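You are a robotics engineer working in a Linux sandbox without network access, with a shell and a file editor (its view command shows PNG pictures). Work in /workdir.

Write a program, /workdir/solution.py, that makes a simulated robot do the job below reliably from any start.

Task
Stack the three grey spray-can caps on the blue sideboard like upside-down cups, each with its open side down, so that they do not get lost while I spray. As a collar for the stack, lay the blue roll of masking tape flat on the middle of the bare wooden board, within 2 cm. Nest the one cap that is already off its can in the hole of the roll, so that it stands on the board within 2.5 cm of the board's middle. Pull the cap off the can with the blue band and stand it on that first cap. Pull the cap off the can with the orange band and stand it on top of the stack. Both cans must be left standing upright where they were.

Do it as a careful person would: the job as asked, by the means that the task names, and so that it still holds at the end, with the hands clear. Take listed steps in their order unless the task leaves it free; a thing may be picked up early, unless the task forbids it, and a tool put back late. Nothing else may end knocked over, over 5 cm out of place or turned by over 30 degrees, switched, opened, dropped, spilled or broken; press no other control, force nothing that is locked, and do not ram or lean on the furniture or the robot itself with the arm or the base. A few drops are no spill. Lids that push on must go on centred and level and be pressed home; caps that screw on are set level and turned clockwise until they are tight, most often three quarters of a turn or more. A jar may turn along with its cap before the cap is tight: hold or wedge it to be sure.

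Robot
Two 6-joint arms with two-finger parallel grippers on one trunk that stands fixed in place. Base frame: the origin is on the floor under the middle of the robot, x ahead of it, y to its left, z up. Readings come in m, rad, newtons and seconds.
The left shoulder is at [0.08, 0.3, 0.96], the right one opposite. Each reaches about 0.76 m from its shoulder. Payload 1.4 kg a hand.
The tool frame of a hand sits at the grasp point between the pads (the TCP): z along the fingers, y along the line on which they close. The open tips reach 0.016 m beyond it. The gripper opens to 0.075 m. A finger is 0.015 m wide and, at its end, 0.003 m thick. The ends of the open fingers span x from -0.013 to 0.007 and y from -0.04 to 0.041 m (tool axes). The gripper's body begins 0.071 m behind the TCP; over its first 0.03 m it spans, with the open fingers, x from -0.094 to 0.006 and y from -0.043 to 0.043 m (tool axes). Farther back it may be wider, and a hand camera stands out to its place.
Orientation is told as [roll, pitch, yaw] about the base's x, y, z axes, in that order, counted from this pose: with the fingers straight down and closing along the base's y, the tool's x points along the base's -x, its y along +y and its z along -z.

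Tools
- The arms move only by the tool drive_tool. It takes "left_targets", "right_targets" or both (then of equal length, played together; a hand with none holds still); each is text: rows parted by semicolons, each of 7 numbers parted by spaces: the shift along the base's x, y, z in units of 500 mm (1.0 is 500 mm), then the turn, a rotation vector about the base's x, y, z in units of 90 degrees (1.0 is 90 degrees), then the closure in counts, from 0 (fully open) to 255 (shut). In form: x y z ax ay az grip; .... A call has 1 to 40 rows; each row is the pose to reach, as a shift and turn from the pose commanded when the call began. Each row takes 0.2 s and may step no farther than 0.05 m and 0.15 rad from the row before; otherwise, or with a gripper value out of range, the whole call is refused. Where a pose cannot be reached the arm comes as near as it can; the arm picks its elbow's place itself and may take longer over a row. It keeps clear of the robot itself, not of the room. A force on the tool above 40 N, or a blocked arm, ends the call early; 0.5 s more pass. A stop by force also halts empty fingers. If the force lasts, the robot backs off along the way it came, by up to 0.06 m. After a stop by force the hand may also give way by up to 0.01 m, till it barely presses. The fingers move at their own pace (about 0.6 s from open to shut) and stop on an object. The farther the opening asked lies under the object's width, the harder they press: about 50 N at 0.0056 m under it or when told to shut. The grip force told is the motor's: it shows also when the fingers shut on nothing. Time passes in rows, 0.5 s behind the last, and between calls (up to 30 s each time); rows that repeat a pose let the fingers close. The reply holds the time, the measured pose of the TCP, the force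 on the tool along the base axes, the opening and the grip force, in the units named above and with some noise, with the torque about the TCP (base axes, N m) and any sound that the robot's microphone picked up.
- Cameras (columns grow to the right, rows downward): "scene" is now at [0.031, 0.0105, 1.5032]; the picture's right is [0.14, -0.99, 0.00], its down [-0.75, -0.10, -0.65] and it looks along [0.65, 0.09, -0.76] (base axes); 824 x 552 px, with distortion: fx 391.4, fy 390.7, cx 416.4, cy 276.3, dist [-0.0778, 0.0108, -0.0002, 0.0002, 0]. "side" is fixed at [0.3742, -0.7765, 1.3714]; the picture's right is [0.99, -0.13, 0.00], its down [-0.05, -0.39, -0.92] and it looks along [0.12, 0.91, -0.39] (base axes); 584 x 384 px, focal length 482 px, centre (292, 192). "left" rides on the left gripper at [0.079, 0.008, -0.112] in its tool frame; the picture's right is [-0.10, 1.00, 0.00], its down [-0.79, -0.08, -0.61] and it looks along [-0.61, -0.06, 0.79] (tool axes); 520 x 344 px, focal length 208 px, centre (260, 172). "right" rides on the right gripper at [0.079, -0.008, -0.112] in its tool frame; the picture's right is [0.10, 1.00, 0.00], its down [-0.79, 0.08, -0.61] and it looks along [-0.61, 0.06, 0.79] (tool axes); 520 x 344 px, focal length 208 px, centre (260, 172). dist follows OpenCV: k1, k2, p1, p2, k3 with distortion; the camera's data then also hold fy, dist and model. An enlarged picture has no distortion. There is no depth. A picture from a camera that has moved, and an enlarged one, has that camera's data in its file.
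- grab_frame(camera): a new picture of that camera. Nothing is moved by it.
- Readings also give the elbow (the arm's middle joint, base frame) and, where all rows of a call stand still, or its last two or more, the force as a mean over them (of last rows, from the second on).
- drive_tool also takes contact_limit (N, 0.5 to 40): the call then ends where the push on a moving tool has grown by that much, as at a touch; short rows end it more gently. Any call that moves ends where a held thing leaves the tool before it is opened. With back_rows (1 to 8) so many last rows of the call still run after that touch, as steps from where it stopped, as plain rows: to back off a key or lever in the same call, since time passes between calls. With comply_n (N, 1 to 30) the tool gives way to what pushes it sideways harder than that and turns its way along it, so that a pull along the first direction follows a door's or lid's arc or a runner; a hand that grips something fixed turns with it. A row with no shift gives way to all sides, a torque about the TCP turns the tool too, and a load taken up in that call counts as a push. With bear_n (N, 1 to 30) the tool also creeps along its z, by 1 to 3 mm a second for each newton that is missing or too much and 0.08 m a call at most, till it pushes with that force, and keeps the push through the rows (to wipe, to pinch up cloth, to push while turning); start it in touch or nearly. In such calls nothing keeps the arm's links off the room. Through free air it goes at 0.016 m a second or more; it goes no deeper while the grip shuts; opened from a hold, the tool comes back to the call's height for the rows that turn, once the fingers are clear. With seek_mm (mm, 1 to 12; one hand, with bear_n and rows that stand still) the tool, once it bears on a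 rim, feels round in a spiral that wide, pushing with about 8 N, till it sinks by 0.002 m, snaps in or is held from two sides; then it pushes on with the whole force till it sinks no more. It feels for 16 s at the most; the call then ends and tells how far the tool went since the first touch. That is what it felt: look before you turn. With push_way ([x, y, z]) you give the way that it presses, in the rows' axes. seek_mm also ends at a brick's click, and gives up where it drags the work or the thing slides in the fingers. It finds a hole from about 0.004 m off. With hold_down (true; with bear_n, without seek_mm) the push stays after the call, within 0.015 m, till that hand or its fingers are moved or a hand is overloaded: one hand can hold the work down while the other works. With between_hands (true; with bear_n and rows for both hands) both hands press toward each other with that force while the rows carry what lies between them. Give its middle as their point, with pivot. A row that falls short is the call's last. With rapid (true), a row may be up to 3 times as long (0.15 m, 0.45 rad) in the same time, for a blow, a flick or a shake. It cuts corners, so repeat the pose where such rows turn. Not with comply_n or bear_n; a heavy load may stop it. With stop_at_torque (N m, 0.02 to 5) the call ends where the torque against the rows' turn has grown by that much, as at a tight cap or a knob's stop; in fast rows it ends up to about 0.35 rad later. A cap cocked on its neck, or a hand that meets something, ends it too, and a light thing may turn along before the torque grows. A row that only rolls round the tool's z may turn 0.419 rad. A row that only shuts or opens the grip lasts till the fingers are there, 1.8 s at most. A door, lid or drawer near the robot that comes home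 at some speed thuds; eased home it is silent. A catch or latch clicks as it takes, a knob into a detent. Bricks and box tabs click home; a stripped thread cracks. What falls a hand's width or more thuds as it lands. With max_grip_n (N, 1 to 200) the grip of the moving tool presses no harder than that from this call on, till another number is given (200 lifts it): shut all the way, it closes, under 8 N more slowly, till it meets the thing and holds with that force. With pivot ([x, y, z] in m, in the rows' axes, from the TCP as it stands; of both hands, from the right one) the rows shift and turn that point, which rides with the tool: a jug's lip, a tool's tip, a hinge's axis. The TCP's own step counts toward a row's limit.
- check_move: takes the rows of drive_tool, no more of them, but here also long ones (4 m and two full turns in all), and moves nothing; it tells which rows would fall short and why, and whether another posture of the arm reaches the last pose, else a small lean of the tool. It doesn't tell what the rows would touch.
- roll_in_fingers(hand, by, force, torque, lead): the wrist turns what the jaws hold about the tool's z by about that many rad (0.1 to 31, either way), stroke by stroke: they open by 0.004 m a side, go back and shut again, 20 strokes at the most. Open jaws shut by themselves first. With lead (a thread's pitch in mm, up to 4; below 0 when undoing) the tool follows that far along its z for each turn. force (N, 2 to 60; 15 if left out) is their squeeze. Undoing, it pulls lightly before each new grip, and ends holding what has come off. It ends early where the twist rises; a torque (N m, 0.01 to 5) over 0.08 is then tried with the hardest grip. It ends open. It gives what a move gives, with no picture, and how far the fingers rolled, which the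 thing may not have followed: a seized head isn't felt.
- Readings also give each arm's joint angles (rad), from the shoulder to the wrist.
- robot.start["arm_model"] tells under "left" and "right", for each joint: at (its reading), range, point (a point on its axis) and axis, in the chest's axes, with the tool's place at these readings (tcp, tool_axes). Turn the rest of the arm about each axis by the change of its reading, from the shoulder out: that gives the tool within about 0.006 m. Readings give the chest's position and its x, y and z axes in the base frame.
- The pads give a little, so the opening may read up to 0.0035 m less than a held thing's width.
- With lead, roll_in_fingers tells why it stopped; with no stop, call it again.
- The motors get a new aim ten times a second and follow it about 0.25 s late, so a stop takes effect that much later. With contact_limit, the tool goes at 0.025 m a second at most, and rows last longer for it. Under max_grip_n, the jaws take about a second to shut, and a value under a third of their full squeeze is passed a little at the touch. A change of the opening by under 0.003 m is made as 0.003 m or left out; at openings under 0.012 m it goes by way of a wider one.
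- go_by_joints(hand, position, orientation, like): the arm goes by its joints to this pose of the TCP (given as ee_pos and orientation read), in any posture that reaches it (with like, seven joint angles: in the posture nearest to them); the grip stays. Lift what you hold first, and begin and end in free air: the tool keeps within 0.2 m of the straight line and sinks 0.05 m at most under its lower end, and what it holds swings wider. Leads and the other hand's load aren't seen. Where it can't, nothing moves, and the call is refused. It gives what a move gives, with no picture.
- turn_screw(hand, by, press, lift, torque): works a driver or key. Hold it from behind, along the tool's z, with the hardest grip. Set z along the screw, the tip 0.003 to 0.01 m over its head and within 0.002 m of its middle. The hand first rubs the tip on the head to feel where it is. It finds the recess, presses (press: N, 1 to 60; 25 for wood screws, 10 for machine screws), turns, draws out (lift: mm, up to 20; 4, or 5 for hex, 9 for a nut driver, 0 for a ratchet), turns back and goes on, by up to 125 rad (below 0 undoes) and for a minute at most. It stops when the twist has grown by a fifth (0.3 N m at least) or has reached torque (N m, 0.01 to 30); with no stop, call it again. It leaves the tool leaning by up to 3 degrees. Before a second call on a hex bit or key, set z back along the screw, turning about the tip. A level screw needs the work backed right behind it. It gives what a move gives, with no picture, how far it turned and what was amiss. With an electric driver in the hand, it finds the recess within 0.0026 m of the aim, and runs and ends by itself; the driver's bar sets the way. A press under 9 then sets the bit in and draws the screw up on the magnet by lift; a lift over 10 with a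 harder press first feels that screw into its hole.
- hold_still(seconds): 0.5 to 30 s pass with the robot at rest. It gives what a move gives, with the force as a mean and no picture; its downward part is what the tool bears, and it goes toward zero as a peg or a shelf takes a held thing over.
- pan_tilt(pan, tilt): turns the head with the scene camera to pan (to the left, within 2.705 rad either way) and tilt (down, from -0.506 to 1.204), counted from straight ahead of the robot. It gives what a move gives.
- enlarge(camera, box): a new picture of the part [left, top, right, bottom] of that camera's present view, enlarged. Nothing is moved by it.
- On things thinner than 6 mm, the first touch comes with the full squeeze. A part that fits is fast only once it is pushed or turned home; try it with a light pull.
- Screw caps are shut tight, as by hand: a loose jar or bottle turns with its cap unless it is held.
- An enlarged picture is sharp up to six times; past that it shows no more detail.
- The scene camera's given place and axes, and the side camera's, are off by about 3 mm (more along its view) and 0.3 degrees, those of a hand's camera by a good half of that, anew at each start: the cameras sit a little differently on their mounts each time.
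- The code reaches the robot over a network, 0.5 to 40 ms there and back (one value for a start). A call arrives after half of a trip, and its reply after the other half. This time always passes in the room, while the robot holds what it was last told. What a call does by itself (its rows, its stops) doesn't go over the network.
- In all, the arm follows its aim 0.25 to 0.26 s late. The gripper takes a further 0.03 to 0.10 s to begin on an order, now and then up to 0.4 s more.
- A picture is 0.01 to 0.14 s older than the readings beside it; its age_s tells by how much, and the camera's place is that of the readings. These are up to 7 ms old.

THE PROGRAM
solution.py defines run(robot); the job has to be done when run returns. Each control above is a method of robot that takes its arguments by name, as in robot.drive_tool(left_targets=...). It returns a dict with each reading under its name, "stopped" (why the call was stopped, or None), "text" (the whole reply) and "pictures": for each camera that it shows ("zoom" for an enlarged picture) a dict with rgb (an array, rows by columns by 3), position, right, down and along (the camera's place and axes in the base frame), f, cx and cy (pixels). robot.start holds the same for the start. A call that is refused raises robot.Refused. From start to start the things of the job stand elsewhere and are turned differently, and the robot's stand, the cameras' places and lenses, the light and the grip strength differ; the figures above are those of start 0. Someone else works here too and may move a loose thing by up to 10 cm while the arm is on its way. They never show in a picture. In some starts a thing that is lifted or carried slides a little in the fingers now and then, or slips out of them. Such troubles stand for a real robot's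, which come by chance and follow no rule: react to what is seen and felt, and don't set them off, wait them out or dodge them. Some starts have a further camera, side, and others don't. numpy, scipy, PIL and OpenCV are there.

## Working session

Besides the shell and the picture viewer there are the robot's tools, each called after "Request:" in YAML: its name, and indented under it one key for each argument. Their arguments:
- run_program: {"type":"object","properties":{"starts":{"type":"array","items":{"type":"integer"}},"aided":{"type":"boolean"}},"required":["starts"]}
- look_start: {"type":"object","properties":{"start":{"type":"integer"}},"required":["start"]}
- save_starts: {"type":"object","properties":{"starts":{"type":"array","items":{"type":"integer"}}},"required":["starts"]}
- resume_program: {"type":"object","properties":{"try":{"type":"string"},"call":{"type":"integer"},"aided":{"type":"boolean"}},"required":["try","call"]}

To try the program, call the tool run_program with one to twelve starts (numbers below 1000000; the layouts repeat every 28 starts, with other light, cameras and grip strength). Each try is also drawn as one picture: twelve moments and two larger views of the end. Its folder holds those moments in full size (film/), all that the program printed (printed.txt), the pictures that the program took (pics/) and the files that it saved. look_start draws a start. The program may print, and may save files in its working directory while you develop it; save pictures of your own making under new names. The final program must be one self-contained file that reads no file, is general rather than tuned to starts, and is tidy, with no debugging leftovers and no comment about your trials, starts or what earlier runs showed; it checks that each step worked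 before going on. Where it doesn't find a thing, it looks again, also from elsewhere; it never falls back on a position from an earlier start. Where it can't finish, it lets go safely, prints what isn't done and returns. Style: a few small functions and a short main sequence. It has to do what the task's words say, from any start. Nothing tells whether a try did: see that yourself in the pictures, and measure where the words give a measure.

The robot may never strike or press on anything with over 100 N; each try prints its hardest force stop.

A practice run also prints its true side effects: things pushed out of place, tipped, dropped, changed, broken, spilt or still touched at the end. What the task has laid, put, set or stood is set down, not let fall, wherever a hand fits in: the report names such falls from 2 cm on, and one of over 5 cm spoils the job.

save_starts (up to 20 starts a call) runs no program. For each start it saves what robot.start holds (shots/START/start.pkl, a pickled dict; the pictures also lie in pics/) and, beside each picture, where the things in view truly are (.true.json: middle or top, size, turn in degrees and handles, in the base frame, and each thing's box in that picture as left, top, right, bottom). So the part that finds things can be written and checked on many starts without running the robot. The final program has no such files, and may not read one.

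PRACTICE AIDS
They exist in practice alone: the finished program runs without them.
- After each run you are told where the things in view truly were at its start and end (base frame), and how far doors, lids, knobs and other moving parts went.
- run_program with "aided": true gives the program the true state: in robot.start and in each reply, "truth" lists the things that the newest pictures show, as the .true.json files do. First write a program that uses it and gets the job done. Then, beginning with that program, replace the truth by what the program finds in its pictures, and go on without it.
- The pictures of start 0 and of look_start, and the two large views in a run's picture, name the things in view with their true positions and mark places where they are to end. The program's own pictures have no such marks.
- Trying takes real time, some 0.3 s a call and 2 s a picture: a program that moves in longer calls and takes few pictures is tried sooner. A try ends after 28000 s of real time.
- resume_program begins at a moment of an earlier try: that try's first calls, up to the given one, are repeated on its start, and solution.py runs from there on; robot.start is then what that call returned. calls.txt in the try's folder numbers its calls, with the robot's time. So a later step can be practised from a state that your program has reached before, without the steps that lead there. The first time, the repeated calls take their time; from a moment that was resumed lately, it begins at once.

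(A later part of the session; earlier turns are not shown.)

```bash
cd /workdir && cat parts/d_arm.py parts/e_plan.py
```

```text
# ---------------------------------------------------------------- the arms

UPPER_ARM, FOREARM = 0.264, 0.2522
LINK_RADII = [0.045, 0.045, 0.05, 0.038, 0.034, 0.035, 0.036, 0.038, 0.04, 0.042]
FINGER = [(-0.006, 0.012, -0.059, 0.016), (-0.032, 0.012, -0.059, 0.016), (-0.058, 0.012, -0.059, 0.016),
          (-0.082, 0.012, -0.06, 0.016), (-0.003, 0.008, -0.032, 0.012), (-0.028, 0.008, -0.034, 0.012),
          (-0.001, 0.003, -0.01, 0.009), (-0.017, 0.003, -0.01, 0.009), (-0.002, 0, 0.008, 0.009)]
JOINT_DOUBT = np.array([0.015, 0.035, 0.035, 0.04, 0.04, 0.04])


def shoulder_axis(side):
    return np.array([0.06, 0.3 * side, 0.96])


def hand_balls(side, opening):
    """Balls (x, y, z, radius) in tool axes that cover, first, the camera, then the wrist and, last, the fingers."""
    balls = [(0.086, 0.009 * side, -0.122, 0.016), (-0.1, 0, -0.165, 0.04)]
    balls += [(x, 0.1 * x * side, -0.127, 0.008) for x in (0.008, 0.032, 0.056)]
    balls += [(-0.044, 0, z, 0.032) for z in (-0.115, -0.145, -0.175, -0.205)]
    balls += [(x, y, -0.085, 0.02) for x in (-0.012, -0.044, -0.076) for y in (-0.03, 0, 0.03)]
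    return np.array(balls + [(x, way * (opening / 2 + y), z, r) for way in (-1, 1) for x, y, z, r in FINGER])


class Posture:
    """An arm at tool poses: its joints' angles, a point on each axis, these axes, and the reach that is left (m)."""

    def __init__(self, side, tool):
        x, y, z = (tool.R[..., i] for i in range(3))
        cross = tool.p - 0.0445 * x - 0.1655 * z
        out = unit(flat(cross - shoulder_axis(side)))
        across = np.cross(UP, out)
        link = unit(z - dot(z, across) * across)
        swivel = np.cross(across, link)
        shoulder, wrist = shoulder_axis(side) + 0.02 * out, cross - 0.0746 * link
        span = norm(wrist - shoulder)[..., None]

        def lean(v):
            return np.arctan2(dot(v, out), v[..., 2:])

        def corner(a, b, opposite):
            return np.arccos(np.clip((a ** 2 + b ** 2 - opposite ** 2) / (2 * a * b), -1, 1))

        rise = lean(wrist - shoulder) - corner(span, UPPER_ARM, FOREARM)
        bend = np.pi + 0.24 - corner(UPPER_ARM, FOREARM, span)
        pitch = lean(link) % (2 * np.pi) - rise - bend
        aside, roll = -np.arcsin(dot(z, across)), -np.arctan2(dot(swivel, y), dot(swivel, x))
        elbow = shoulder + UPPER_ARM * (np.sin(rise) * out + np.cos(rise) * UP)
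        spare = [1.536 + rise, 3.054 - bend, 1.536 - abs(pitch), 1.53 - abs(aside), 2.06 - abs(roll)]
        self.angles = np.concatenate([np.arctan2(out[..., 1:2], out[..., :1]), rise, bend, pitch, aside, roll], -1)
        self.points = np.stack([shoulder - 0.02 * out, shoulder, elbow, wrist, cross, cross], -2)
        self.axes = np.stack([UP + 0 * z, across, across, across, swivel, z], -2)
        self.slack = np.minimum(UPPER_ARM + FOREARM - span, 0.1 * np.minimum.reduce(spare))[..., 0]


def gap_to_posts(centres, radii, posts):
    centres, posts = centres.astype(np.float32)[..., None], posts.astype(np.float32).T
    aside = np.hypot(centres[..., 0, :] - posts[0], centres[..., 1, :] - posts[1]) - posts[2]
    above = centres[..., 2, :] - posts[3]
    gap = np.hypot(np.maximum(aside, 0), np.maximum(above, 0)) + np.minimum(np.maximum(aside, above), 0)
    return (gap.min(-1) - radii).min(-1)


def gap_to_balls(centres, radii, others, other_radii):
    squares = dot(centres, centres) + dot(others, others).T - 2 * centres @ others.T
    return ((np.sqrt(np.maximum(squares, 0)) - other_radii).min(-1) - radii).min(-1)


class Arm:
    """One arm. Its true pose is its reading, corrected by its joints' offsets and by its camera's last sight."""

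    def __init__(self, robot, world, name):
        self.robot, self.world, self.name, self.side = robot, world, name, 1 if name == "left" else -1
        self.other = None
        self.note(robot.start)
        self.forget()
        self.command, self.width, self.mount = self.reading, OPEN, np.zeros(3)
        self.held = self.held_at = self.way = None

    def forget(self):
        self.offsets, self.certainty, self.correction = np.zeros(6), np.diag(JOINT_DOUBT ** -2), Pose()

    def note(self, reply):
        R = Rotation.from_euler("xyz", reply[self.name + "_orientation"]).as_matrix() @ FLIP
        self.reading, self.opening = Pose(reply[self.name + "_ee_pos"], R), reply[self.name + "_opening"]
        self.joints, self.steered = reply[self.name + "_joint angles"], np.zeros((2, 6))

    def bent(self, tool, offsets):
        """The tool pose after small turns of the joints."""
        arm = Posture(self.side, tool)
        turns = offsets[:, None] * arm.axes
        return Pose(tool.p + np.cross(turns, tool.p[..., None, :] - arm.points).sum(-2), turn(turns.sum(-2)) @ tool.R)

    @property
    def pose(self):
        return self.bent(self.reading, self.offsets) * self.correction

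    def read_as(self, tool):
        """The reading at which the tool truly has this pose."""
        return self.bent(tool * self.correction.inverse(), -self.offsets)

    def balls(self, tool):
        """Balls that cover the arm at the given tool poses, and the reach that is left there."""
        arm = Posture(self.side, self.read_as(tool))
        shoulder, elbow, wrist = (arm.points[..., i:i + 1, :] for i in (1, 2, 3))
        hand = hand_balls(self.side, self.width if self.held is None else self.opening)
        centres = [shoulder + np.c_[[0.53, 0.76, 1]] * (elbow - shoulder),
                   wrist + np.c_[0:0.95:7j] * (elbow - wrist), tool.apply(hand[:, :3])]
        off_trunk = (centres[2][..., 0, ::2] - [0.17, 0.98]).max(-1)
        return np.concatenate(centres, -2), np.r_[LINK_RADII, hand[:, 3]], np.minimum(arm.slack, off_trunk)

    def unstretched(self, command):
        """The command, drawn back where it would straighten the elbow."""
        shoulder, wrist = Posture(self.side, command).points[[1, 3]]
        return command + unit(shoulder - wrist) * max(norm(wrist - shoulder) + 0.006 - UPPER_ARM - FOREARM, 0)

    def rows_to(self, commands, step):
        rows = [self.command]
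        for command in map(self.unstretched, commands):
            way = max(norm(command.p - rows[-1].p), norm(rotvec(command.R @ rows[-1].R.T)) / 4)
            count = max(int(np.ceil(way / step)), 1)
            rows += list(rows[-1].toward(command, np.arange(1, count + 1) / count))
        return rows[1:]

    def row_text(self, row):
        numbers = np.r_[(row.p - self.command.p) / 0.5, rotvec(row.R @ self.command.R.T) / (np.pi / 2)]
        return " ".join(f"{v:.5f}" for v in numbers) + f" {round(255 * (1 - self.width / OPEN))}"

    def follow(self, poses, step=0.03):
        """Moves the tool through the given true poses; the lead that bears a can grows with the reach."""
        lead = self.reading.inverse() * self.command if self.held in CANS else Pose()
        reach = [norm(flat(pose.p - shoulder_axis(self.side))) for pose in [self.pose, *poses]]
        leads = Pose().toward(lead, np.divide(reach[1:], reach[0]))
        drive({self: self.rows_to([self.read_as(pose) * lead for pose, lead in zip(poses, leads)], step)})
        if norm(self.miss(poses[-1])[0]) > 0.04:
            self.give_up()

    def give_up(self):
        """Takes the command back to where the arm has got to."""
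        here, angles = self.reading, Rotation.from_matrix(self.reading.R @ FLIP).as_euler("xyz")
        try:
            self.note(self.robot.go_by_joints(hand=self.name, position=here.p.tolist(), orientation=angles.tolist(),
                                              like=list(self.joints)))
            self.command = here
        except self.robot.Refused:
            drive({self: self.rows_to([here], 0.02)})
        raise Trouble(f"the {self.name} arm did not get there")

    def shift(self, by, twist=np.zeros(3)):
        drive({self: self.rows_to([Pose(self.command.p + by, turn(twist) @ self.command.R)], 0.012)})

    def steer(self, by, twist):
        """Leads the command on by the least turns of the joints; a joint that has stuck is led further."""
        arm, (angles, asked) = Posture(self.side, self.reading), self.steered
        effect = np.c_[np.cross(arm.axes, self.reading.p - arm.points) / 0.001, arm.axes / 0.015]
        turns = np.linalg.solve(effect @ effect.T + np.eye(6) / 0.02 ** 2, effect @ np.r_[by / 0.001, twist / 0.015])
        stuck = ((arm.angles - angles) * asked < 0.3 * asked ** 2) & (asked * turns > 0)
        drive({self: self.rows_to([self.bent(self.command, turns + stuck * np.clip(2 * turns, -0.004, 0.004))], 0.02)})
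        self.steered = arm.angles, turns

    def miss(self, pose):
        """The shift and the turn that are still wanting to a pose."""
        return pose.p - self.pose.p, rotvec(pose.R @ self.pose.R.T)

    def settle(self, pose, tolerance):
        """Goes to a pose and leads the command on until the soft joints have followed."""
        for count in range(12):
            miss, twist = self.miss(pose)
            if norm(miss) < tolerance and norm(twist) < 0.025:
                return
            if norm(self.command.p - self.reading.p) > 0.04:
                break
            (self.shift if count == 0 and norm(miss) > 0.014 else self.steer)(miss, twist)
        if norm(self.miss(pose)[0]) > 0.008:
            self.give_up()

    def touch_down(self, pose, seen=False):
        """Sinks to a pose; unless the ground there was seen, it goes on until the load stands by itself."""
        stalled, start, rest = 0, self.pose.p[2], None
        for _ in range(60):
            before, (miss, twist) = self.pose.p[2], self.miss(pose)
            if seen and -miss[2] < 0.002:
                return
            self.steer(flat(miss) - (0.002 if seen and -miss[2] < 0.007 else 0.003) * UP, twist)
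            stalled = stalled + 1 if before - self.pose.p[2] < 0.0007 else 0
            push = self.reading.p[2] - self.command.p[2]
            if not (stalled and rest):
                rest = self.command if push > 0 else None
            near = -miss[2] < (0.004 if start - before > 0.003 else 0.001)
            if rest and ((stalled >= 2 and (near or push > 0.02)) or push > 0.035):
                return drive({self: self.rows_to([rest], 0.012)})
        raise Trouble(f"the {self.name} hand found nothing to stand its load on")

    def grip(self, width, force=200):
        self.width = width
        drive({self: [self.command]}, max_grip_n=force)

    def calibrate(self):
        """Finds how the camera sits on its mount from where it shows the open fingers."""
        view = View(self.robot.grab_frame(camera=self.name), self.reading.inverse())
        seen, match = fit(view, FINGERS, Pose(), [0.003] * 3 + [1e-6] * 3,
                          lattice(np.eye(3), [0.005] * 3, [0.001] * 3))
        if match > 0.7:
            self.mount = -seen.p

    def camera_error(self):
        """The move from where the hand's camera is read to where it truly is."""
        return self.pose * Pose(self.mount) * self.reading.inverse()

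    def view(self):
        view = View(self.robot.grab_frame(camera=self.name), self.camera_error())
        tool, half = self.pose, self.opening / 2
        view.screen(tool.apply(np.array(list(product((-0.094, 0.01), (-0.05, 0.05), (-0.06, -0.1))))))
        for way in (-1, 1):
            finger = [(0.01, 0, 0.017), (-0.01, 0, 0.017), (0.01, 0.005, 0.017), (0.011, 0, -0.07),
                      (-0.06, 0, -0.06), (0.011, 0.028, -0.07), (0.011, 0.028, -0.05), (-0.06, 0.028, -0.06)]
            view.screen(tool.apply((np.array(finger) + [0, half, 0]) * [1, way, 1]),
                        lambda points, way=way: way * (points - tool.p) @ tool.R[:, 1] > half + 0.002)
        return view

    def spot(self, view, shape, guess, span, doubt=FREE):
        ray = unit(guess.p + shape.middle - view.camera.p)
        across = unit(np.cross(ray, view.camera.R[:, 1]))
        grain = 0.009 * norm(guess.p + shape.middle - view.camera.p)
        shifts = lattice([across, np.cross(ray, across), ray], [span, span, 0.8 * span], [grain, grain, 4 * grain])
        return fit(view, shape, guess, doubt, shifts)

    def look_at(self, shape, pose, span, doubt=FREE):
        """Where a standing thing seems to be from this hand; a can shows too little of itself to tell its lean."""
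        view = self.view()
        self.world.screen(view, shape, pose)
        if self.held:
            view.screen((self.pose * self.held_at).apply(self.held.hull))
        tall = shape.height > 2 * CAP_H
        seen, match = self.spot(view, shape, pose, span, UNTURNED if tall else doubt)
        if match < 0.55:
            match = fit(view, shape, seen, FREE)[1]
        if match < 0.55 or norm(seen.p - pose.p) > 1.5 * span or (tall and abs(seen.p - pose.p)[2] > 0.013):
            raise Trouble(f"the {self.name} hand does not see the thing where it was")
        return seen

    def learn(self, shape, pose):
        """Improves the joints' offsets by a look at a thing that stands at a known place."""
        seen = self.look_at(shape, pose, 0.045)
        arm = Posture(self.side, self.reading)
        noise = np.array([0.004, 0.004, 0.004, 0.017, 0.017])
        effect = np.c_[np.cross(arm.axes, seen.p - arm.points), np.cross(arm.axes, UP)[:, :2]] / noise
        self.certainty += effect @ effect.T
        error = np.r_[pose.p - seen.p, (pose.R - seen.R)[:2, 2]]
        self.offsets += np.linalg.solve(self.certainty, effect @ (error / noise))

    def sight(self, shape, pose, span=0.012, doubt=FREE):
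        """Corrects the arm's pose by a thing that stands at a known place; returns how far the tool was off."""
        seen, before = self.look_at(shape, pose, span, doubt), self.pose
        true = Pose(pose.p, swing(seen.R[:, 2], pose.R[:, 2])) * Pose(-seen.p) * before
        self.correction = self.correction * before.inverse() * true
        return norm(true.p - before.p)

    def check_hold(self):
        """Measures how the held cap or roll lies in the fingers."""
        if self.opening < self.way.holds[0]:
            raise Trouble(f"the {self.name} hand has lost what it held")
        shape, doubt = self.held, STEADY if self.held in CAPS[1:] else FREE
        if shape in CAPS:
            across, squeeze = self.held_at.R[1], min(self.opening + 0.0004 - 2 * CAP_R, 0) / (2 * CAP_R)
            shape = Shape(shape.hull + squeeze * dot(shape.hull, across) * across)
        view, fits = self.view(), []
        for pivot in (0, 0.25, -0.25, 0.5, -0.5):
            guess = self.pose * Pose(R=turn(np.array([0, pivot, 0]))) * self.held_at
            fits.append(self.spot(view, shape, guess, 0.012, doubt))
            if fits[-1][1] > 0.65:
                break
        seen, match = best_fit(fits)
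        if match < 0.55:
            raise Trouble(f"the {self.name} hand does not see what it holds")
        self.held_at = self.pose.inverse() * seen


def drive(moves, **options):
    """Plays rows of commanded poses for one arm or both."""
    arm = next(iter(moves))
    count = max(map(len, moves.values()))
    for first in range(0, count, 40):
        rows = {one: (rows + rows[-1:] * count)[first:min(first + 40, count)] for one, rows in moves.items()}
        reply = arm.robot.drive_tool(**{one.name + "_targets": "; ".join(map(one.row_text, rows[one])) for one in rows},
                                     **options)
        leads = {one: one.reading.inverse() * one.command for one in rows}
        short = "out of reach" in reply["text"]
        for one in (arm, arm.other):
            one.note(reply)
            if "commanded pose is now the measured" in reply["text"]:
                one.command = one.reading
            elif one in rows:
                one.command = one.reading * leads[one] if short or reply["stopped"] else rows[one][-1]
        if reply["stopped"]:
            raise Trouble(reply["stopped"])
        if short:
            return

# ---------------------------------------------------------------- planning

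def level_pose(numbers):
    """Tool poses from rows of x, y, z, yaw and tilt."""
    return Pose(numbers[..., :3], tool_axes(numbers[..., 3], numbers[..., 4]))


def level_numbers(pose):
    ahead = np.cross(pose.R[:, 1], UP)
    return np.r_[pose.p, np.arctan2(ahead[1], ahead[0]), np.arctan2(pose.R[:, 2] @ ahead, -pose.R[2, 2])]


def heading(arm, place):
    return np.arctan2(*(place - shoulder_axis(arm.side))[1::-1])


def backed(pose, back, up):
    """The tool pose, drawn back level along its fingers and lifted."""
    return pose + (up * UP - back * np.cross(pose.R[..., 1], UP))


def crowding(gap):
    """The cost of passing something this closely."""
    return 30 * np.maximum(0.03 - gap, 0) + 200 * np.maximum(0.012 - gap, 0) + 1000 * np.maximum(-gap, 0)


def straining(slack):
    return 20 * np.maximum(0.05 - slack, 0) + 150 * np.maximum(0.028 - slack, 0) + 2000 * np.maximum(0.012 - slack, 0)


def pose_cost(arm, tool, posts, other=None, own=None):
    """How bad tool poses are for reach and room; own are posts that only the fingers may touch."""
    centres, radii, slack = arm.balls(tool)
    body, body_radii = centres[..., :-2 * len(FINGER), :], radii[:-2 * len(FINGER)]
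    gaps = [gap_to_posts(centres, radii, posts), 3 * (body[..., 2] - body_radii - TABLE).min(-1)]
    if other is not None:
        gaps.append(gap_to_balls(centres, radii, *other))
    if own is not None:
        gaps.append(gap_to_posts(body, body_radii, own) + 0.012)
    return sum(map(crowding, gaps)) + straining(slack)


class Site:
    """A place at which a hand takes or leaves a thing, with the cost of each tilt and its best yaw."""

    def __init__(self, arm, grip, foot, posts, own=None, other=None, facing=None, leeway=60, stages=None, R=np.eye(3)):
        self.grip, self.foot, self.place = grip, foot, Pose(foot, R)
        turns = np.radians(np.arange(-leeway, leeway + 1, 5))
        yaws = turns + (heading(arm, foot) if facing is None else facing)
        tool = self.place * grip.pose(yaws, grip.tilts[:, None])
        cost = np.maximum.reduce([pose_cost(arm, backed(tool, *stage), posts, other, own)
                                  for stage in [(0, 0), *(stages or grip.stages)]])
        cost += 0.4 * abs(turns - (0, 0, 0.45, -0.45)[arm.world.attempt % 4])
        self.costs, self.yaws = cost.min(1), yaws[cost.argmin(1)]

    def pose(self, choice):
        return self.place * self.grip.pose(self.yaws[choice], self.grip.tilts[choice])


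def cheapest(plans):
    return min(plans, key=lambda plan: plan[0])


def agree_on(*sites):
    """The cost and the tool poses of the one tilt that suits all sites best."""
    grip = sites[0].grip
    costs = sum(site.costs for site in sites) + 0.5 * abs(grip.tilts - grip.best_tilt)
    return costs.min(), [site.pose(costs.argmin()) for site in sites]


class Grip:
    """How a thing is held: the TCP's height over its foot and its offset from its axis, and the way in."""

    def __init__(self, height, tilts, best_tilt, stages, aside=0.0, back=0.0, force=200, width=OPEN, shut=0.0,
                 holds=(0.05, 0.07)):
        self.height, self.aside, self.back, self.stages = height, aside, back, stages
        self.tilts, self.best_tilt = np.radians(np.arange(tilts[0], tilts[1] + 1, 2)), np.radians(best_tilt)
        self.force, self.width, self.shut, self.holds = force, width, shut, holds

    def pose(self, yaw, tilt):
        R = tool_axes(yaw, tilt)
        return backed(Pose(self.aside * R[..., 1], R), self.back, self.height)


def passage_cost(arm, numbers):
    """How bad it is to pass through poses, for the arm and for what it holds."""
    tool, posts = level_pose(numbers), arm.world.posts()
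    cost = pose_cost(arm, tool, posts, arm.other.balls(arm.other.pose)[:2]) + crowding(tool.p[..., 2] - TABLE - 0.02)
    if arm.held:
        ends = [ring(arm.held.radius - 0.01, height, 8) for height in (0.01, arm.held.height - 0.01)]
        load = (tool * arm.held_at).apply(np.vstack(ends))
        cost += crowding(gap_to_posts(load, 0.012, posts)) + crowding(load[..., 2].min(-1) - TABLE - 0.005)
    return cost


def improve_stops(arm, stops, random):
    """Shifts the stops between the ends of a way at random, as long as that makes it better."""
    spread = np.array([0.08, 0.08, 0.08, 0.25, 0 if arm.held else 0.15])
    for scale in (1, 1, 0.6, 0.4, 0.25, 0.15):
        ways = np.repeat(stops[None], 60, 0)
        ways[1:, 1:-1] += scale * spread * random.normal(size=(59, 2, 5)) * (random.random((59, 2, 5)) < 0.6)
        legs = np.diff(ways, axis=1)
        cost = passage_cost(arm, ways[:, :-1, None] + np.c_[0.125:1:8j] * legs[:, :, None])
        stops = ways[(norm(legs * [1, 1, 1, 0.15, 0.15]) * (1 + 10 * cost.mean(2))).sum(1).argmin()]
    return stops


def route(arm, goal, random=np.random.default_rng(0)):
    """Tool poses that lead to the goal round all things and the other arm."""
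    start, end = level_numbers(arm.pose), level_numbers(goal)
    for height, share in [(0, 0.25), (0.15, 0.1), (0.06, 0.25), (0.25, 0), (0, 0.33)]:
        stops = start + np.c_[[0, share, 1 - share, 1]] * (end - start)
        stops[1:3, 2] = np.maximum(stops[1:3, 2], min(start[2], end[2]) + height)
        stops = improve_stops(arm, stops, random)
        numbers = np.vstack([np.linspace(a, b, int(norm((b - a) * [1, 1, 1, 0.25, 0.25]) / 0.024) + 1, endpoint=False)
                             for a, b in zip(stops, stops[1:])] + [end])
        cost = passage_cost(arm, numbers)
        if cost.max() < max(cost[0], min(cost[-1], 10)) + 1.2:
            return list(level_pose(numbers[1:-1])) + [goal]
    raise Trouble(f"there is no clear way for the {arm.name} arm")


def travel(arm, goal, step=0.03):
    """Takes the hand elsewhere, where its camera's last sight no longer holds."""
    arm.correction = Pose()
    arm.follow(route(arm, goal), step)
```

```bash
cd /workdir && cat parts/f_job.py
```

```text
# ---------------------------------------------------------------- handling things

TAPE_GRIPS = [Grip(0.023, (30, 70), 45, [(0.015, 0.055), (0, 0.026)], aside=way * 0.047, force=30, width=0.042,
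                   holds=(0.012, 0.03)) for way in (1, -1)]
LOOSE_GRIP = Grip(0.045, (46, 66), 56, [(0.06, 0.04), (0.03, 0.012)], back=0.003, force=15)
TUMBLED_GRIP = Grip(0.04, (50, 62), 58, LOOSE_GRIP.stages, back=0.004, force=15)
TIPPED_GRIP = Grip(0.03, (-40, -20), -32, [(-0.04, 0.1)])
PULL_GRIP = Grip(0.036, (44, 76), 54, [(0.07, 0.015), (0.035, 0.003)], back=0.003)
CAN_GRIP = Grip(0.11, (82, 88), 86, [(0.075, 0.02), (0.04, 0.005)], shut=0.058, holds=(0.061, 0.07))
HOVER = Grip(0.13, (40, 60), 50, [], back=0.06)


def park_pose(arm):
    place = np.array([0.3, 0.42 * arm.side, 1.08])
    return Pose(place, tool_axes(heading(arm, place), 1.05))


def unfold(arms):
    """Lifts both hands from between the things and takes them out of the head camera's way."""
    drive({arm: arm.rows_to([Pose([*arm.pose.p[:2], 1.07], tool_axes(0, 0.6)), park_pose(arm)], 0.025) for arm in arms})
    for arm in arms:
        arm.calibrate()


def park(arm):
    if norm(arm.pose.p - park_pose(arm).p) > 0.05:
        travel(arm, park_pose(arm))


def take_bearings(arms, world):
    """Learns the offsets of the joints from looks at the roll and the board in several postures."""
    tape, board = world.tape, world.board
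    for arm in arms:
        arm.forget()
        for shape, thing, lean in [(TAPE, tape, 0), (TAPE, tape, -0.8), (TAPE, tape, 0.6), (BOARD, board, 0)]:
            facing = heading(arm, thing.p) + lean * arm.side
            cost, (tool,) = agree_on(Site(arm, HOVER, thing.p, world.posts(), facing=facing, leeway=20 if lean else 40))
            if cost < 0.8 or not arm.offsets.any():
                travel(arm, tool)
                arm.learn(shape, thing)
        park(arm)
    world.survey()
    if world.lost or max(norm(world.tape.p - tape.p), norm(world.board.p - board.p)) > 0.008:
        raise Trouble("the roll or the board has moved meanwhile")
    world.has_bearings = True


def look_behind_cans(arms, world):
    """Seeks missing caps from both sides with the hands' cameras; tells whether all are found."""
    for arm in arms[::-1] if world.attempt % 2 else arms:
        if world.lacks_cap():
            travel(arm, Pose([0.36, 0.4 * arm.side, 1.06], tool_axes(-0.6 * arm.side, 0.7)))
            world.take_in(arm.name, arm.camera_error())
            for shape, pose in world.bodies():
                world.erase(shape, pose)
            world.find_loose()
            park(arm)
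    world.glance()
    return not world.lacks_cap()


def approach(arm, tool, shape, thing):
    """Goes to a pose short of a thing and sees from there where it truly is."""
    travel(arm, tool)
    if arm.held:
        arm.check_hold()
    arm.sight(shape, thing, 0.025)


def shut_on(arm, shape, thing, grip, tool):
    """Steers the fingers round a thing by the hand's camera and shuts them."""
    arm.width = grip.width
    approach(arm, backed(tool, *grip.stages[0]), shape, thing)
    arm.way = grip
    for stage in [*grip.stages[1:], (0, 0)]:
        for _ in range(3):
            arm.settle(backed(tool, *stage), 0.0015)
            if (grip is CAN_GRIP and not any(stage)) or arm.sight(shape, thing) < 0.002:
                break
    arm.grip(grip.shut, grip.force)
    if not grip.holds[0] < arm.opening < grip.holds[1]:
        raise Trouble("the fingers did not shut on the thing")


def lift(arm, height):
    goal = arm.pose + height * UP
    for _ in range(8):
        if arm.miss(goal)[0][2] > 0.005:
            arm.shift(*arm.miss(goal))


def take(arm, shape, thing, grip, tool):
    """Picks up a cap or the roll."""
    shut_on(arm, shape, thing, grip, tool)
    arm.held, arm.held_at = shape, arm.pose.inverse() * thing
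    arm.check_hold()
    arm.world.remove(thing)
    lift(arm, 0.035)
    arm.check_hold()


def righting(arm, tool):
    """The turn from a tool pose that makes the held thing upright."""
    return rotvec(swing(tool.R @ arm.held_at.R[:, 2], UP))


def tool_for(arm, foot, tool, most=0.15, lean=0):
    """The pose near the given one in which the held thing stands at a place, righted by a limited turn."""
    R = turn(-lean * tool.R[:, 1]) @ turn(clipped(righting(arm, tool), most)) @ tool.R
    load = Pose(R=R) * arm.held_at
    return Pose(foot - flat(load.p) - arm.held.bottom(load) * UP, R)


def aim(arm, foot, tool):
    """The pose in which the held thing stands at a place: upright or, where reach is short, leaning back a little."""
    if norm(righting(arm, tool)) > 0.2:
        raise Trouble(f"the thing has turned in the {arm.name} hand")
    slack = arm.balls(tool_for(arm, foot, tool))[2]
    return tool_for(arm, foot, tool, lean=0 if arm.held in CANS else np.clip(4 * (0.025 - slack), 0, 0.09))


def let_go(arm):
    """Opens the fingers and draws them back the way they came."""
    grip, arm.held, arm.way = arm.way, None, None
    arm.grip(grip.width)
    raised = arm.reading + 0.008 * UP
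    drive({arm: arm.rows_to([raised, backed(raised, *grip.stages[0])], 0.008)})


def free_spots(world, posts, radius):
    """Places on the open middle of the sideboard, where both hands can work."""
    spots = lattice(ALONG_TOP, [0.04, 0.2], [0.04, 0.04]) + [max(world.front, 0.4) + 0.04, 0, TABLE]
    gaps = gap_to_posts(spots[:, None], radius, posts)
    return spots[gaps >= min(0.03, gaps.max())]


def plan_aside(arm, shape, grip, tilt, posts):
    """Cost, spot and tool pose for setting down a thing that is held at a tilt, where it can well be taken again."""
    def plan(spot, way):
        site = Site(arm, grip, spot, posts, **way)
        costs = site.costs + 8 * abs(grip.tilts - tilt)
        if shape is LYING:
            again = Site(arm.other, TUMBLED_GRIP, spot, posts, **way).costs.min()
        else:
            again = sum(Site(one, LOOSE_GRIP, spot, posts).costs.min() for one in (arm, arm.other))
        return costs.min() + again + abs(spot[1]), spot, site.pose(costs.argmin())

    across = [dict(facing=yaw, leeway=0) for yaw in arm.side * np.radians([60, 75, 90])]
    return cheapest(plan(spot, way) for spot in free_spots(arm.world, posts, shape.radius)
                    for way in (across if grip is TIPPED_GRIP else [{}]))


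def put_aside(arm):
    """Sets the held cap or roll down on a free spot."""
    tilt = level_numbers(tool_for(arm, UP, arm.pose, np.pi))[4]
    _, spot, tool = plan_aside(arm, arm.held, arm.way, tilt, arm.world.posts())
    travel(arm, tool_for(arm, spot + 0.035 * UP, tool, 0.06), 0.02)
    with suppress(Trouble):
        arm.check_hold()
    arm.touch_down(tool_for(arm, spot, tool, 0.06))
    if arm.held in CAPS:
        arm.world.loose[Pose(spot)] = arm.held
    else:
        arm.world.tape = Pose(spot)
    let_go(arm)


# ---------------------------------------------------------------- the cans

def can_site(arm, foot, posts, **how):
    return Site(arm, CAN_GRIP, foot, posts, CAN.post(foot), **how)


def burden(arm, *places):
    """The cost of bearing a can as far out as these places; it counts for more after a setback."""
    reach = max(norm(flat(place - shoulder_axis(arm.side))) for place in places)
    return 7 * (1 + arm.world.attempt) * reach + 60 * max(reach - 0.57, 0)


def take_can(arm, name, tool):
    can = arm.world.cans[name]
    shut_on(arm, CAN_TOP if arm.world.capped[name] else BARE_TOP, can, CAN_GRIP, tool)
    arm.held, arm.held_at = arm.world.can_shape(name), arm.pose.inverse() * can
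    arm.world.homes.setdefault(name, can)


def stand_can(arm):
    """Stands the held can where it is."""
    arm.touch_down(tool_for(arm, arm.world.ground((arm.pose * arm.held_at).p), arm.pose, 0))


def carry_can(arm, name, foot, tool):
    """Carries the held can low over the top, stands it at a place and keeps it in the fingers."""
    def check_height(most):
        if (arm.pose * arm.held_at).p[2] > TABLE + most:
            raise Trouble("the can has slid in the fingers")

    del arm.world.cans[name]
    try:
        lift(arm, 0.022)
        check_height(0.045)
        arm.follow(route(arm, aim(arm, foot + 0.026 * UP, tool)), 0.015)
        arm.touch_down(aim(arm, foot, tool))
        check_height(0.018)
    finally:
        arm.world.cans[name] = Pose(flat((arm.pose * arm.held_at).p) + TABLE * UP)


def move_can(arms, world, name, place):
    can = world.cans[name]
    posts = world.posts(without=[can])
    plans = {arm: agree_on(can_site(arm, can.p, posts), can_site(arm, place.p, posts)) for arm in arms}
    arm = min(arms, key=lambda arm: plans[arm][0] + burden(arm, can.p, place.p))
    pick, put = plans[arm][1]
    take_can(arm, name, pick)
    carry_can(arm, name, place.p, put)
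    let_go(arm)


def make_room(arm, tools):
    """Stands a can aside for a while if the arm would brush it in one of these poses; tells whether it did."""
    world, arms = arm.world, (arm, arm.other)
    centres, radii = (np.concatenate(part) for part in zip(*(arm.balls(tool)[:2] for tool in tools)))
    for name, can in world.cans.items():
        if gap_to_posts(centres, radii, world.can_shape(name).post(can.p)) < 0.006:
            posts = world.posts(without=[can])
            spots = lattice(ALONG_TOP, [0.09, 0.15], [0.03, 0.03]) + can.p
            spots = spots[world.is_bare(spots, 0.05) & (abs(spots[:, 1]) > 0.2)]
            if len(spots):
                nearer = min(arms, key=lambda one: burden(one, can.p))
                spot = min(spots, key=lambda spot: crowding(gap_to_posts(centres, radii, CAN.post(spot)) - 0.04)
                           + 3 * norm(spot - can.p) + can_site(nearer, spot, posts).costs.min())
                world.lay_bys[name] = Pose(spot)
                move_can(arms, world, name, Pose(spot))
                return True
    return False


# ---------------------------------------------------------------- the roll and the stack

def lay_tape(arms, world):
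    tape, goal = world.tape, world.board.p + BOARD_H * UP
    posts = world.posts(without=[tape])
    _, (pick, put), arm, grip = cheapest(
        (*agree_on(Site(arm, grip, tape.p, posts), Site(arm, grip, goal, posts[posts[:, 3] > goal[2]])), arm, grip)
        for arm in arms for grip in TAPE_GRIPS)
    if make_room(arm, [pick, put]):
        return
    goal[0] -= np.clip(0.05 - arm.balls(put)[2], 0, 0.01)
    take(arm, TAPE, tape, grip, pick)
    approach(arm, backed(aim(arm, goal, put), 0.03, 0.04), BOARD, world.board)
    arm.settle(aim(arm, goal + 0.016 * UP, put), 0.003)
    arm.check_hold()
    arm.sight(BOARD, world.board)
    arm.touch_down(aim(arm, goal, put))
    world.tape = Pose(goal)
    let_go(arm)


def stack_site(arm, grip):
    world = arm.world
    foot = world.stack[-1].p + CAP_H * UP if world.stack else world.tape.p
    return Site(arm, grip, foot, world.posts(without=[*world.stack, *world.loose, world.tape]))


def hover(arm, base, under, put, gap, tolerance):
    """Centres the held cap over its base; from so near, the stack shows too little of itself to tell its lean."""
    foot = under.p + (base.height + gap) * UP
    for _ in range(5):
        arm.settle(aim(arm, foot, put), 0.6 * tolerance)
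        arm.check_hold()
        arm.sight(base, under, doubt=FREE if base is TAPE else STEADY)
        if norm(arm.miss(aim(arm, foot, put))[0]) < tolerance:
            return


def is_seated(arm, foot):
    """Whether the held cap is down at a place and upright enough to stay there."""
    cap = arm.pose * arm.held_at
    return norm(flat(cap.p - foot)) < 0.004 and CAP.bottom(cap) - foot[2] < 0.006 and cap.R[2, 2] > np.cos(0.12)


def stack_cap(arm, put):
    """Stands the held cap in the roll or on the top cap, and lets go only when it is seated."""
    world = arm.world
    under = world.stack[-1] if world.stack else world.tape
    base = Shape(CAP.hull, collar=world.tape.p - under.p) if world.stack else TAPE
    rim = under.p + base.height * UP
    foot = rim if world.stack else under.p
    approach(arm, backed(aim(arm, rim, put), 0.075, 0.03), base, under)
    hover(arm, base, under, put, 0.022, 0.006)
    for _ in range(3):
        hover(arm, base, under, put, 0.012 if world.stack else 0.007, 0.002)
        arm.touch_down(aim(arm, foot, put), seen=True)
        if is_seated(arm, foot):
            world.stack.append(Pose(foot))
            return let_go(arm)
        lift(arm, rim[2] - foot[2] + 0.015)
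    raise Trouble("the cap does not sit centred and upright")


def stack_loose_cap(arms, world):
    """Stacks the lightest of the loose caps; their greys darken in the order of the stack."""
    cap = max(world.loose, key=lambda cap: world.view.lightness(cap.apply(ring(0.015, CAP_H, 12))))
    posts = world.posts(without=[cap])
    _, (pick, put), arm = cheapest((*agree_on(Site(arm, LOOSE_GRIP, cap.p, posts), stack_site(arm, LOOSE_GRIP)), arm)
                                   for arm in arms)
    if make_room(arm, [pick, put]):
        return
    take(arm, CAP, cap, LOOSE_GRIP, pick)
    stack_cap(arm, put)


def tip_over(arms, world, cap):
    """Gives a tumbled cap a quarter turn away from the hand; three at the most bring it upright."""
    def plan(arm, quarters, facing=None, leeway=60):
        cost, (pick,) = agree_on(Site(arm, TUMBLED_GRIP, cap.p, posts, facing=facing, leeway=leeway))
        more, _, put = plan_aside(arm, CAPS[(quarters + 1) % 4], TIPPED_GRIP, level_numbers(pick)[4] - np.pi / 2, posts)
        return cost + 0.1 * more - 1.5 * quarters, arm, quarters, pick, put

    posts, yaw = world.posts(without=[cap]), np.arctan2(cap.R[1, 0], cap.R[0, 0])
    ways = [(3, yaw, 0), (1, yaw + np.pi, 0)] if world.loose[cap] is LYING else [(2,)]
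    _, arm, quarters, pick, put = cheapest(plan(arm, *way) for arm in arms for way in ways)
    if make_room(arm, [pick, put, backed(put, *TIPPED_GRIP.stages[0])]):
        return
    cap.R = turn(level_numbers(pick)[3] * UP)
    take(arm, CAPS[quarters], cap, TUMBLED_GRIP, pick)
    arm.held, arm.way = CAPS[(quarters + 1) % 4], TIPPED_GRIP
    arm.held_at = arm.held_at * tipped(quarters) * tipped(quarters + 1).inverse()
    put_aside(arm)


def clear_away(arms, world):
    """Takes the top cap, or else the roll, from where it cannot stay to a free spot."""
    shape, thing, grips = (CAP, world.stack[-1], [LOOSE_GRIP]) if world.stack else (TAPE, world.tape, TAPE_GRIPS)
    posts = world.posts(without=world.stack + [world.tape])
    _, (pick,), arm, grip = cheapest((*agree_on(Site(arm, grip, thing.p, posts, R=thing.R)), arm, grip)
                                     for arm in arms for grip in grips)
    take(arm, shape, thing, grip, pick)
    put_aside(arm)


# ---------------------------------------------------------------- pulling the caps off

def plan_pull(holder, can, berth):
    """Cost, holder, work spot, the holder's poses at can, spot and berth, and the puller's at cap and stack."""
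    puller, posts = holder.other, holder.world.posts(without=[can])
    here, back = (can_site(holder, place.p, posts) for place in (can, berth))
    stack = stack_site(puller, PULL_GRIP)
    detour = 1 + min(stack_site(arm, LOOSE_GRIP).costs.min() for arm in (holder, puller))
    direct = stack.costs.min() < detour
    extra = (0 if direct else detour) + burden(holder, can.p, berth.p)
    least = (here.costs + back.costs).min() + (stack.costs.min() if direct else 0)
    spots, best = free_spots(holder.world, posts, CAP_R), (np.inf,)
    remote = extra + 4 * abs(spots[:, 1]) + norm(spots - can.p)
    for i, yaw in product(remote.argsort(), -holder.side * np.radians([80, 65, 95])):
        there = can_site(holder, spots[i], posts, facing=yaw, leeway=0, stages=[(0, 0.03)])
        cost, holding = agree_on(here, there, back)
        if remote[i] + max(cost, least) + 0.3 < best[0]:
            cap = Site(puller, PULL_GRIP, spots[i] + CAN_RIM * UP, posts, other=holder.balls(holding[1])[:2],
                       facing=yaw + holder.side * np.pi, leeway=35, stages=[*PULL_GRIP.stages, (0, 0.07)])
            more, (pull, put) = agree_on(cap, stack if direct else cap)
            plan = remote[i] + cost + more, holder, spots[i], *holding, pull, put if direct else None
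            best = cheapest([best, plan])
    return best


def pull_apart(holder, puller):
    """Draws the cap up ever harder, at last in tugs, while the other hand keeps the can down; both stay level."""
    starts = {arm: arm.pose for arm in (holder, puller)}
    rests = {arm: arm.command for arm in (holder, puller)}

    def parted():
        return holder.miss(starts[holder])[0][2] - puller.miss(starts[puller])[0][2] > 0.022

    def strained(arm, by):
        miss, twist = arm.miss(starts[arm])
        by = 0.5 * flat(miss) + (by + min(miss[2], 0) * (arm is holder)) * UP
        return [Pose(arm.command.p + by, turn(0.7 * twist) @ arm.command.R)]

    with suppress(Trouble, holder.robot.Refused):
        for _ in range(20):
            if not parted() and norm(puller.command.p - puller.reading.p) < 0.05:
                drive({holder: strained(holder, -0.0045), puller: strained(puller, 0.007)})
        for more in (0.4, 0.8, 1.2, 1.6, 2.0, 2.4):
            if not parted():
                shares = 1 + more * np.array([0.25, 0.5, 0.75, 1, 1, 0.75, 0.5, 0.25, 0])
                drive({arm: list(arm.reading.toward(arm.command, shares)) for arm in starts})
    done = parted()
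    if done:
        rests[puller] = puller.read_as(starts[puller] + max(0.06, puller.pose.p[2] - starts[puller].p[2]) * UP)
    drive({arm: arm.rows_to([rest], 0.015) for arm, rest in rests.items()})
    if not done:
        raise Trouble("the cap does not come off")


def uncap(arms, world, name):
    can = world.cans[name]
    berth = world.lay_bys.get(name, world.homes.get(name, can))
    _, holder, spot, pick, hold, back, pull, put = cheapest(plan_pull(arm, can, berth) for arm in arms)
    puller = holder.other
    take_can(holder, name, pick)
    carry_can(holder, name, spot, hold)
    can = world.cans[name]
    shut_on(puller, CAN_TOP, can, PULL_GRIP, pull + (can.p - spot))
    puller.held_at = puller.pose.inverse() * (can + CAN_RIM * UP)
    pull_apart(holder, puller)
    world.capped[name], holder.held, puller.held = False, BARE_CAN, CAP
    puller.check_hold()
    aside = max(can.p, berth.p, key=lambda place: place[1] * puller.side) + [0, 0.13 * puller.side, 0.26]
    travel(puller, Pose(aside, tool_axes(heading(puller, aside), level_numbers(pull)[4])))
    carry_can(holder, name, berth.p, back)
    let_go(holder)
    park(holder)
    if put is None:
        put_aside(puller)
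    else:
        stack_cap(puller, put)


# ---------------------------------------------------------------- the job

def next_step(arms, world):
    """The first part of the job that is not done, and what does it; a can out of its place may hide things."""
    stuck = (world.lost or world.lacks_cap()) and world.attempt > 1
    if stuck or len(world.stack) == 3:
        world.lay_bys.clear()
    for name, home in world.homes.items():
        berth = world.lay_bys.get(name, home)
        if (stuck or not world.capped[name]) and len(world.cans) == 2 and norm(world.cans[name].p - berth.p) > 0.02:
            return f"the can with the {name} band is not back in its place", lambda: move_can(arms, world, name, berth)
    if world.lost:
        return f"{world.lost[0]} was not found", None
    if not world.has_bearings:
        return "the hands have not found their bearings", lambda: take_bearings(arms, world)
    if world.lacks_cap() and not look_behind_cans(arms, world):
        return "a cap was not found", None
    if norm(flat(world.tape.p - world.board.p)) > (0.018 if world.stack else 0.014) or is_propped(world.tape):
        step = clear_away if world.stack or is_propped(world.tape) else lay_tape
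        return "the roll is not flat on the board's middle", lambda: step(arms, world)
    for cap, shape in world.loose.items():
        if shape is not CAP:
            return "a cap does not stand with its open side down", lambda: tip_over(arms, world, cap)
    if world.loose:
        return "a loose cap is not stacked", lambda: stack_loose_cap(arms, world)
    for name in ("blue", "orange"):
        if world.capped[name]:
            return f"the can with the {name} band still has its cap", lambda: uncap(arms, world, name)
    return None, None


def free_hands(arms):
    """Puts down whatever the hands still hold and takes them clear."""
    for arm in arms:
        if arm.way and (not arm.held or arm.opening < arm.way.holds[0]):
            let_go(arm)
    for arm in arms:
        if arm.held in CANS:
            stand_can(arm)
            let_go(arm)
    for arm in sorted(arms, key=lambda arm: arm.held is not None):
        if arm.held:
            arm.shift(0.03 * UP)
            put_aside(arm)
        park(arm)


def run(robot):
    world = World(robot)
    arms = left, right = Arm(robot, world, "left"), Arm(robot, world, "right")
    left.other, right.other = right, left
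    wanting = "the things were not found"
    for _ in range(40):
        try:
            free_hands(arms) if world.board else unfold(arms)
            world.survey()
            wanting, step = next_step(arms, world)
            if wanting is None:
                return print("The caps are stacked in the roll and both cans are in their places.")
            if step is None:
                raise Trouble(wanting)
            step()
            world.attempt = 0
        except (Trouble, robot.Refused) as trouble:
            print(f"Setback: {trouble}.")
            world.attempt += 1
            if world.attempt > 8:
                break
    with suppress(Trouble, robot.Refused):
        free_hands(arms)
    print(f"The job is not done: {wanting}, and the stack has {len(world.stack)} of its three caps.")
```

```bash
cd /workdir && cat stub_mess.py stub_hide.py stub_main.py; cat lg.sh; cat t35.py; ls runs | tail -30
```

```text
"""dev only: the job up to the second cap, after the test itself has hidden or tumbled a cap"""
import sys; sys.path.insert(0,'/workdir')
import harness, numpy as np, time, os
def run(robot):
    g,robot=harness.build(robot);g['LOG'][0]=0
    say=g['say'];Trouble=g['Trouble'];Pose=g['Pose'];UP=g['UP'];R=g['RR'];Site=g['Site'];G=g['LOOSE_GRIP'];CAPS=g['CAPS']
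    rng=np.random.default_rng(int(time.time()*1000)%2**31+os.getpid());todo=['hide']
    def truth(): return [t for t in harness.things(R) if t[0]=='lid' and t[1][2]<0.9]
    far=[np.array(t['centre']) for t in (lambda t:t['things'] if isinstance(t,dict) else t)(robot.start['truth']) if t['name'] in('kitchen scale','hand vacuum')]
    def hide(arms,world):
        cap=next(iter(world.loose));posts=world.posts(without=[cap]);plans=[]
        for can in world.cans.values():
          for d in (0.085,0.1,0.12):
            spot=can.p+d*g['unit'](g['flat'](can.p-[0.03,0,0]))
            if g['gap_to_posts'](spot[None]+0.01*UP,0.034,posts)<0.005 or spot[0]>0.62 or any(np.linalg.norm((spot-c)[:2])<0.15 for c in far): continue
            plans+=[(*g['agree_on'](Site(a,G,cap.p,posts),Site(a,G,spot,posts)),a,spot) for a in arms]
        if not plans or g['cheapest'](plans)[0]>4: return False
        c,(pick,put),arm,spot=g['cheapest'](plans)
        g['take'](arm,g['CAP'],cap,G,pick);g['travel'](arm,g['aim'](arm,spot+0.035*UP,put));arm.touch_down(g['aim'](arm,spot,put));world.loose[Pose(spot)]=g['CAP'];g['let_go'](arm)
        say('Now hidden',spot.round(3));return True
    def toss(arm):
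        world=arm.world;posts=world.posts()
        for _ in range(400):
            p=np.array([rng.uniform(.46,.56),rng.uniform(-.2,.2),0.8])
            if g['gap_to_posts'](p[None]+0.02*UP,0.04,posts)<0.02: continue
            tilt=np.radians(rng.uniform(-30,0));yaw=g['heading'](arm,p)+rng.uniform(-2,2)
            tool=Pose(p+UP*0.062,g['tool_axes'](yaw,tilt))
            if max(g['pose_cost'](arm,tool+h*UP,posts) for h in(0,0.09))<0.6: break
        else: return say('No toss')
        g['travel'](arm,tool,0.025);arm.held=arm.way=None;arm.grip(0.075);robot.hold_still(seconds=1.5);arm.shift(0.1*UP)
        say('Tossed',tool.p.round(3),np.degrees([yaw,tilt]).round());world.loose[Pose(p)]=CAPS[3]
        raise Trouble('tossed')
    s0=g['stack_loose_cap']
    def stack_loose_cap(arms,world):
        if todo and todo.pop() and hide(arms,world): return
        s0(arms,world)
    g['stack_loose_cap']=stack_loose_cap
    c0=g['stack_cap'];left=[2]
    def stack_cap(arm,put):
        if left[0]>0 and len(arm.world.stack)==2-left[0]:
            left[0]-=1;toss(arm)
        c0(arm,put)
    g['stack_cap']=stack_cap
    t0=g['tip_over']
    def tip_over(arms,world,cap):
        say('Tip',CAPS.index(world.loose[cap]),cap.p.round(3),round(float(np.degrees(np.arctan2(cap.R[1,0],cap.R[0,0])))));t0(arms,world,cap)
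    g['tip_over']=tip_over
    g['run'](robot)
"""dev only: stands the loose cap behind a can, then has the job's first steps find it"""
import sys; sys.path.insert(0,'/workdir')
import harness, numpy as np, cv2
def run(robot):
    g,robot=harness.build(robot);g['LOG'][0]=0
    say=g['say'];Trouble=g['Trouble'];Pose=g['Pose'];UP=g['UP'];R=g['RR'];Site=g['Site'];G=g['LOOSE_GRIP']
    world=g['World'](robot)
    arms=left,right=g['Arm'](robot,world,'left'),g['Arm'](robot,world,'right')
    left.other,right.other=right,left
    g['unfold'](arms);world.survey();g['take_bearings'](arms,world)
    def truth(): return [t for t in harness.things(R) if t[0]=='lid' and t[1][2]<0.9]
    scale=[np.array(t['centre']) for t in (lambda t:t['things'] if isinstance(t,dict) else t)(R.truth) if t['name'] in('kitchen scale','hand vacuum')]
    for name in ('orange','blue'):
      try:
        cap=next(iter(world.loose));can=world.cans[name];posts=world.posts(without=[cap]);plans=[]
        for d in (0.085,0.1,0.12):
            spot=can.p+d*g['unit'](g['flat'](can.p-[0.03,0,0]))
            if g['gap_to_posts'](spot[None]+0.01*UP,0.034,posts)<0.005 or spot[0]>0.7 or any(np.linalg.norm((spot-c)[:2])<0.15 for c in scale): continue
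            plans+=[(*g['agree_on'](Site(a,G,cap.p,posts),Site(a,G,spot,posts)),a,spot) for a in arms]
        if plans and g['cheapest'](plans)[0]<4:
            c,(pick,put),arm,spot=g['cheapest'](plans)
            g['take'](arm,g['CAP'],cap,G,pick);g['travel'](arm,g['aim'](arm,spot+0.035*UP,put));arm.touch_down(g['aim'](arm,spot,put));world.loose[Pose(spot)]=g['CAP'];g['let_go'](arm)
            g['free_hands'](arms)
        else: say('Not hidden behind',name);continue
        world.survey();say('Now',name,'lacks',world.lacks_cap(),truth())
        for arm in arms:
            world.loose={};g['look_behind_cans']([arm],world)
            say('Tells',arm.name,[(c.p.round(3),g['CAPS'].index(s)) for c,s in world.loose.items()])
        world.survey();g['look_behind_cans'](arms,world)
      except (Trouble,robot.Refused,StopIteration) as t:
        say('Setback',t);g['free_hands'](arms);world.survey();g['look_behind_cans'](arms,world)
import sys; sys.path.insert(0,'/workdir')
import harness
def run(robot):
    g,robot=harness.build(robot)
    g['run'](robot)
#!/bin/bash
# lg.sh run from to [grep -v pattern]
awk -v a=$2 -v b=$3 '{n=substr($1,2)+0} n>=a && n<=b' runs/$1/log.txt | grep -v TRUTH | grep -vE "${4:-zzzz}" | cut -c1-${5:-170}
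import json,cv2,numpy as np,sys,glob,pickle
from dev2 import *
from multiprocessing import Pool
cv2.setNumThreads(1)
g=load('a_geo','b_vision','c_survey','d_arm','e_plan','f_job');globals().update(g)
def pic(f):
    p=json.load(open(f[:-3]+'json'));p['rgb']=cv2.imread(f)[:,:,::-1].copy();return {'pictures':{'x':p}}
class Fake:
    def pan_tilt(s,**k):pass
    def grab_frame(s,**k):return s.scene
    def enlarge(s,camera,box):
        v=View(s.scene);c=(np.array(box[:2])+box[2:])/2
        def off(z):
            z=z['pictures']['x'];ax=np.array([z['right'],z['down'],z['along']]);h,w=z['rgb'].shape[:2]
            return norm(v.project(z['position']+np.array([(w/2-z['cx'])/z['f'],(h/2-z['cy'])/z['f'],1])@ax)-c)
        return min(s.zooms,key=off)
def job(d):
    z=sorted(glob.glob(d+'/pics/*.png'),key=lambda f:int(f.split('/')[-1].split('_')[0]));r=Fake();w=World(r);out=[]
    for i,f in enumerate(z):
        if 'scene' not in f or '/000_' in f: continue
        r.scene=pic(f);r.zooms=[]
        for h in z[i+1:]:
            if 'zoom' not in h:break
            r.zooms.append(pic(h))
        try:w.survey()
        except Trouble:continue
        if w.lost: continue
        for kind,c in [('loose',c) for c in w.loose]+[('top%d'%len(w.stack),c) for c in w.stack[-1:]]:
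            v=w.close_up(CAP,c)
            px=v.project(c.apply(CAP.hull));a,b=px.min(0).astype(int)-8,px.max(0).astype(int)+8
            L=lambda pts:v.read(v.lab,v.project(c.apply(pts)))[:,0]
            out.append(dict(run=d[5:],pic=f.split('/')[-1][:3],kind=kind,crop=v.rgb[max(a[1],0):b[1],max(a[0],0):b[0]].copy(),
                top=L(np.vstack([ring(r_,CAP_H,24) for r_ in(0.008,0.016,0.023)])),side=L(front(CAP_R,[0.03,0.035,0.04])),
                line=L(np.array([[x,0,CAP_H] for x in np.linspace(-.03,.03,21)]))))
    return out
if __name__=='__main__':
    with Pool(2,maxtasksperchild=1) as p: R=sum(p.map(job,sorted(sum([glob.glob('runs/%s_*'%r) for r in sys.argv[1:]],[])),1),[])
    pickle.dump(R,open('/tmp/capfeat.pkl','wb'));print(len(R))
060_start13
060_start17
060_start19
060_start2
060_start21
060_start3
060_start4
060_start6
060_start7
060_start8
061_start0
061_start14
061_start19
061_start3
061_start5
061_start8
062_start10
062_start14
062_start19
062_start3
062_start8
062_start9
063_start10
063_start14
063_start17
063_start21
063_start22
063_start3
063_start6
063_start8
```

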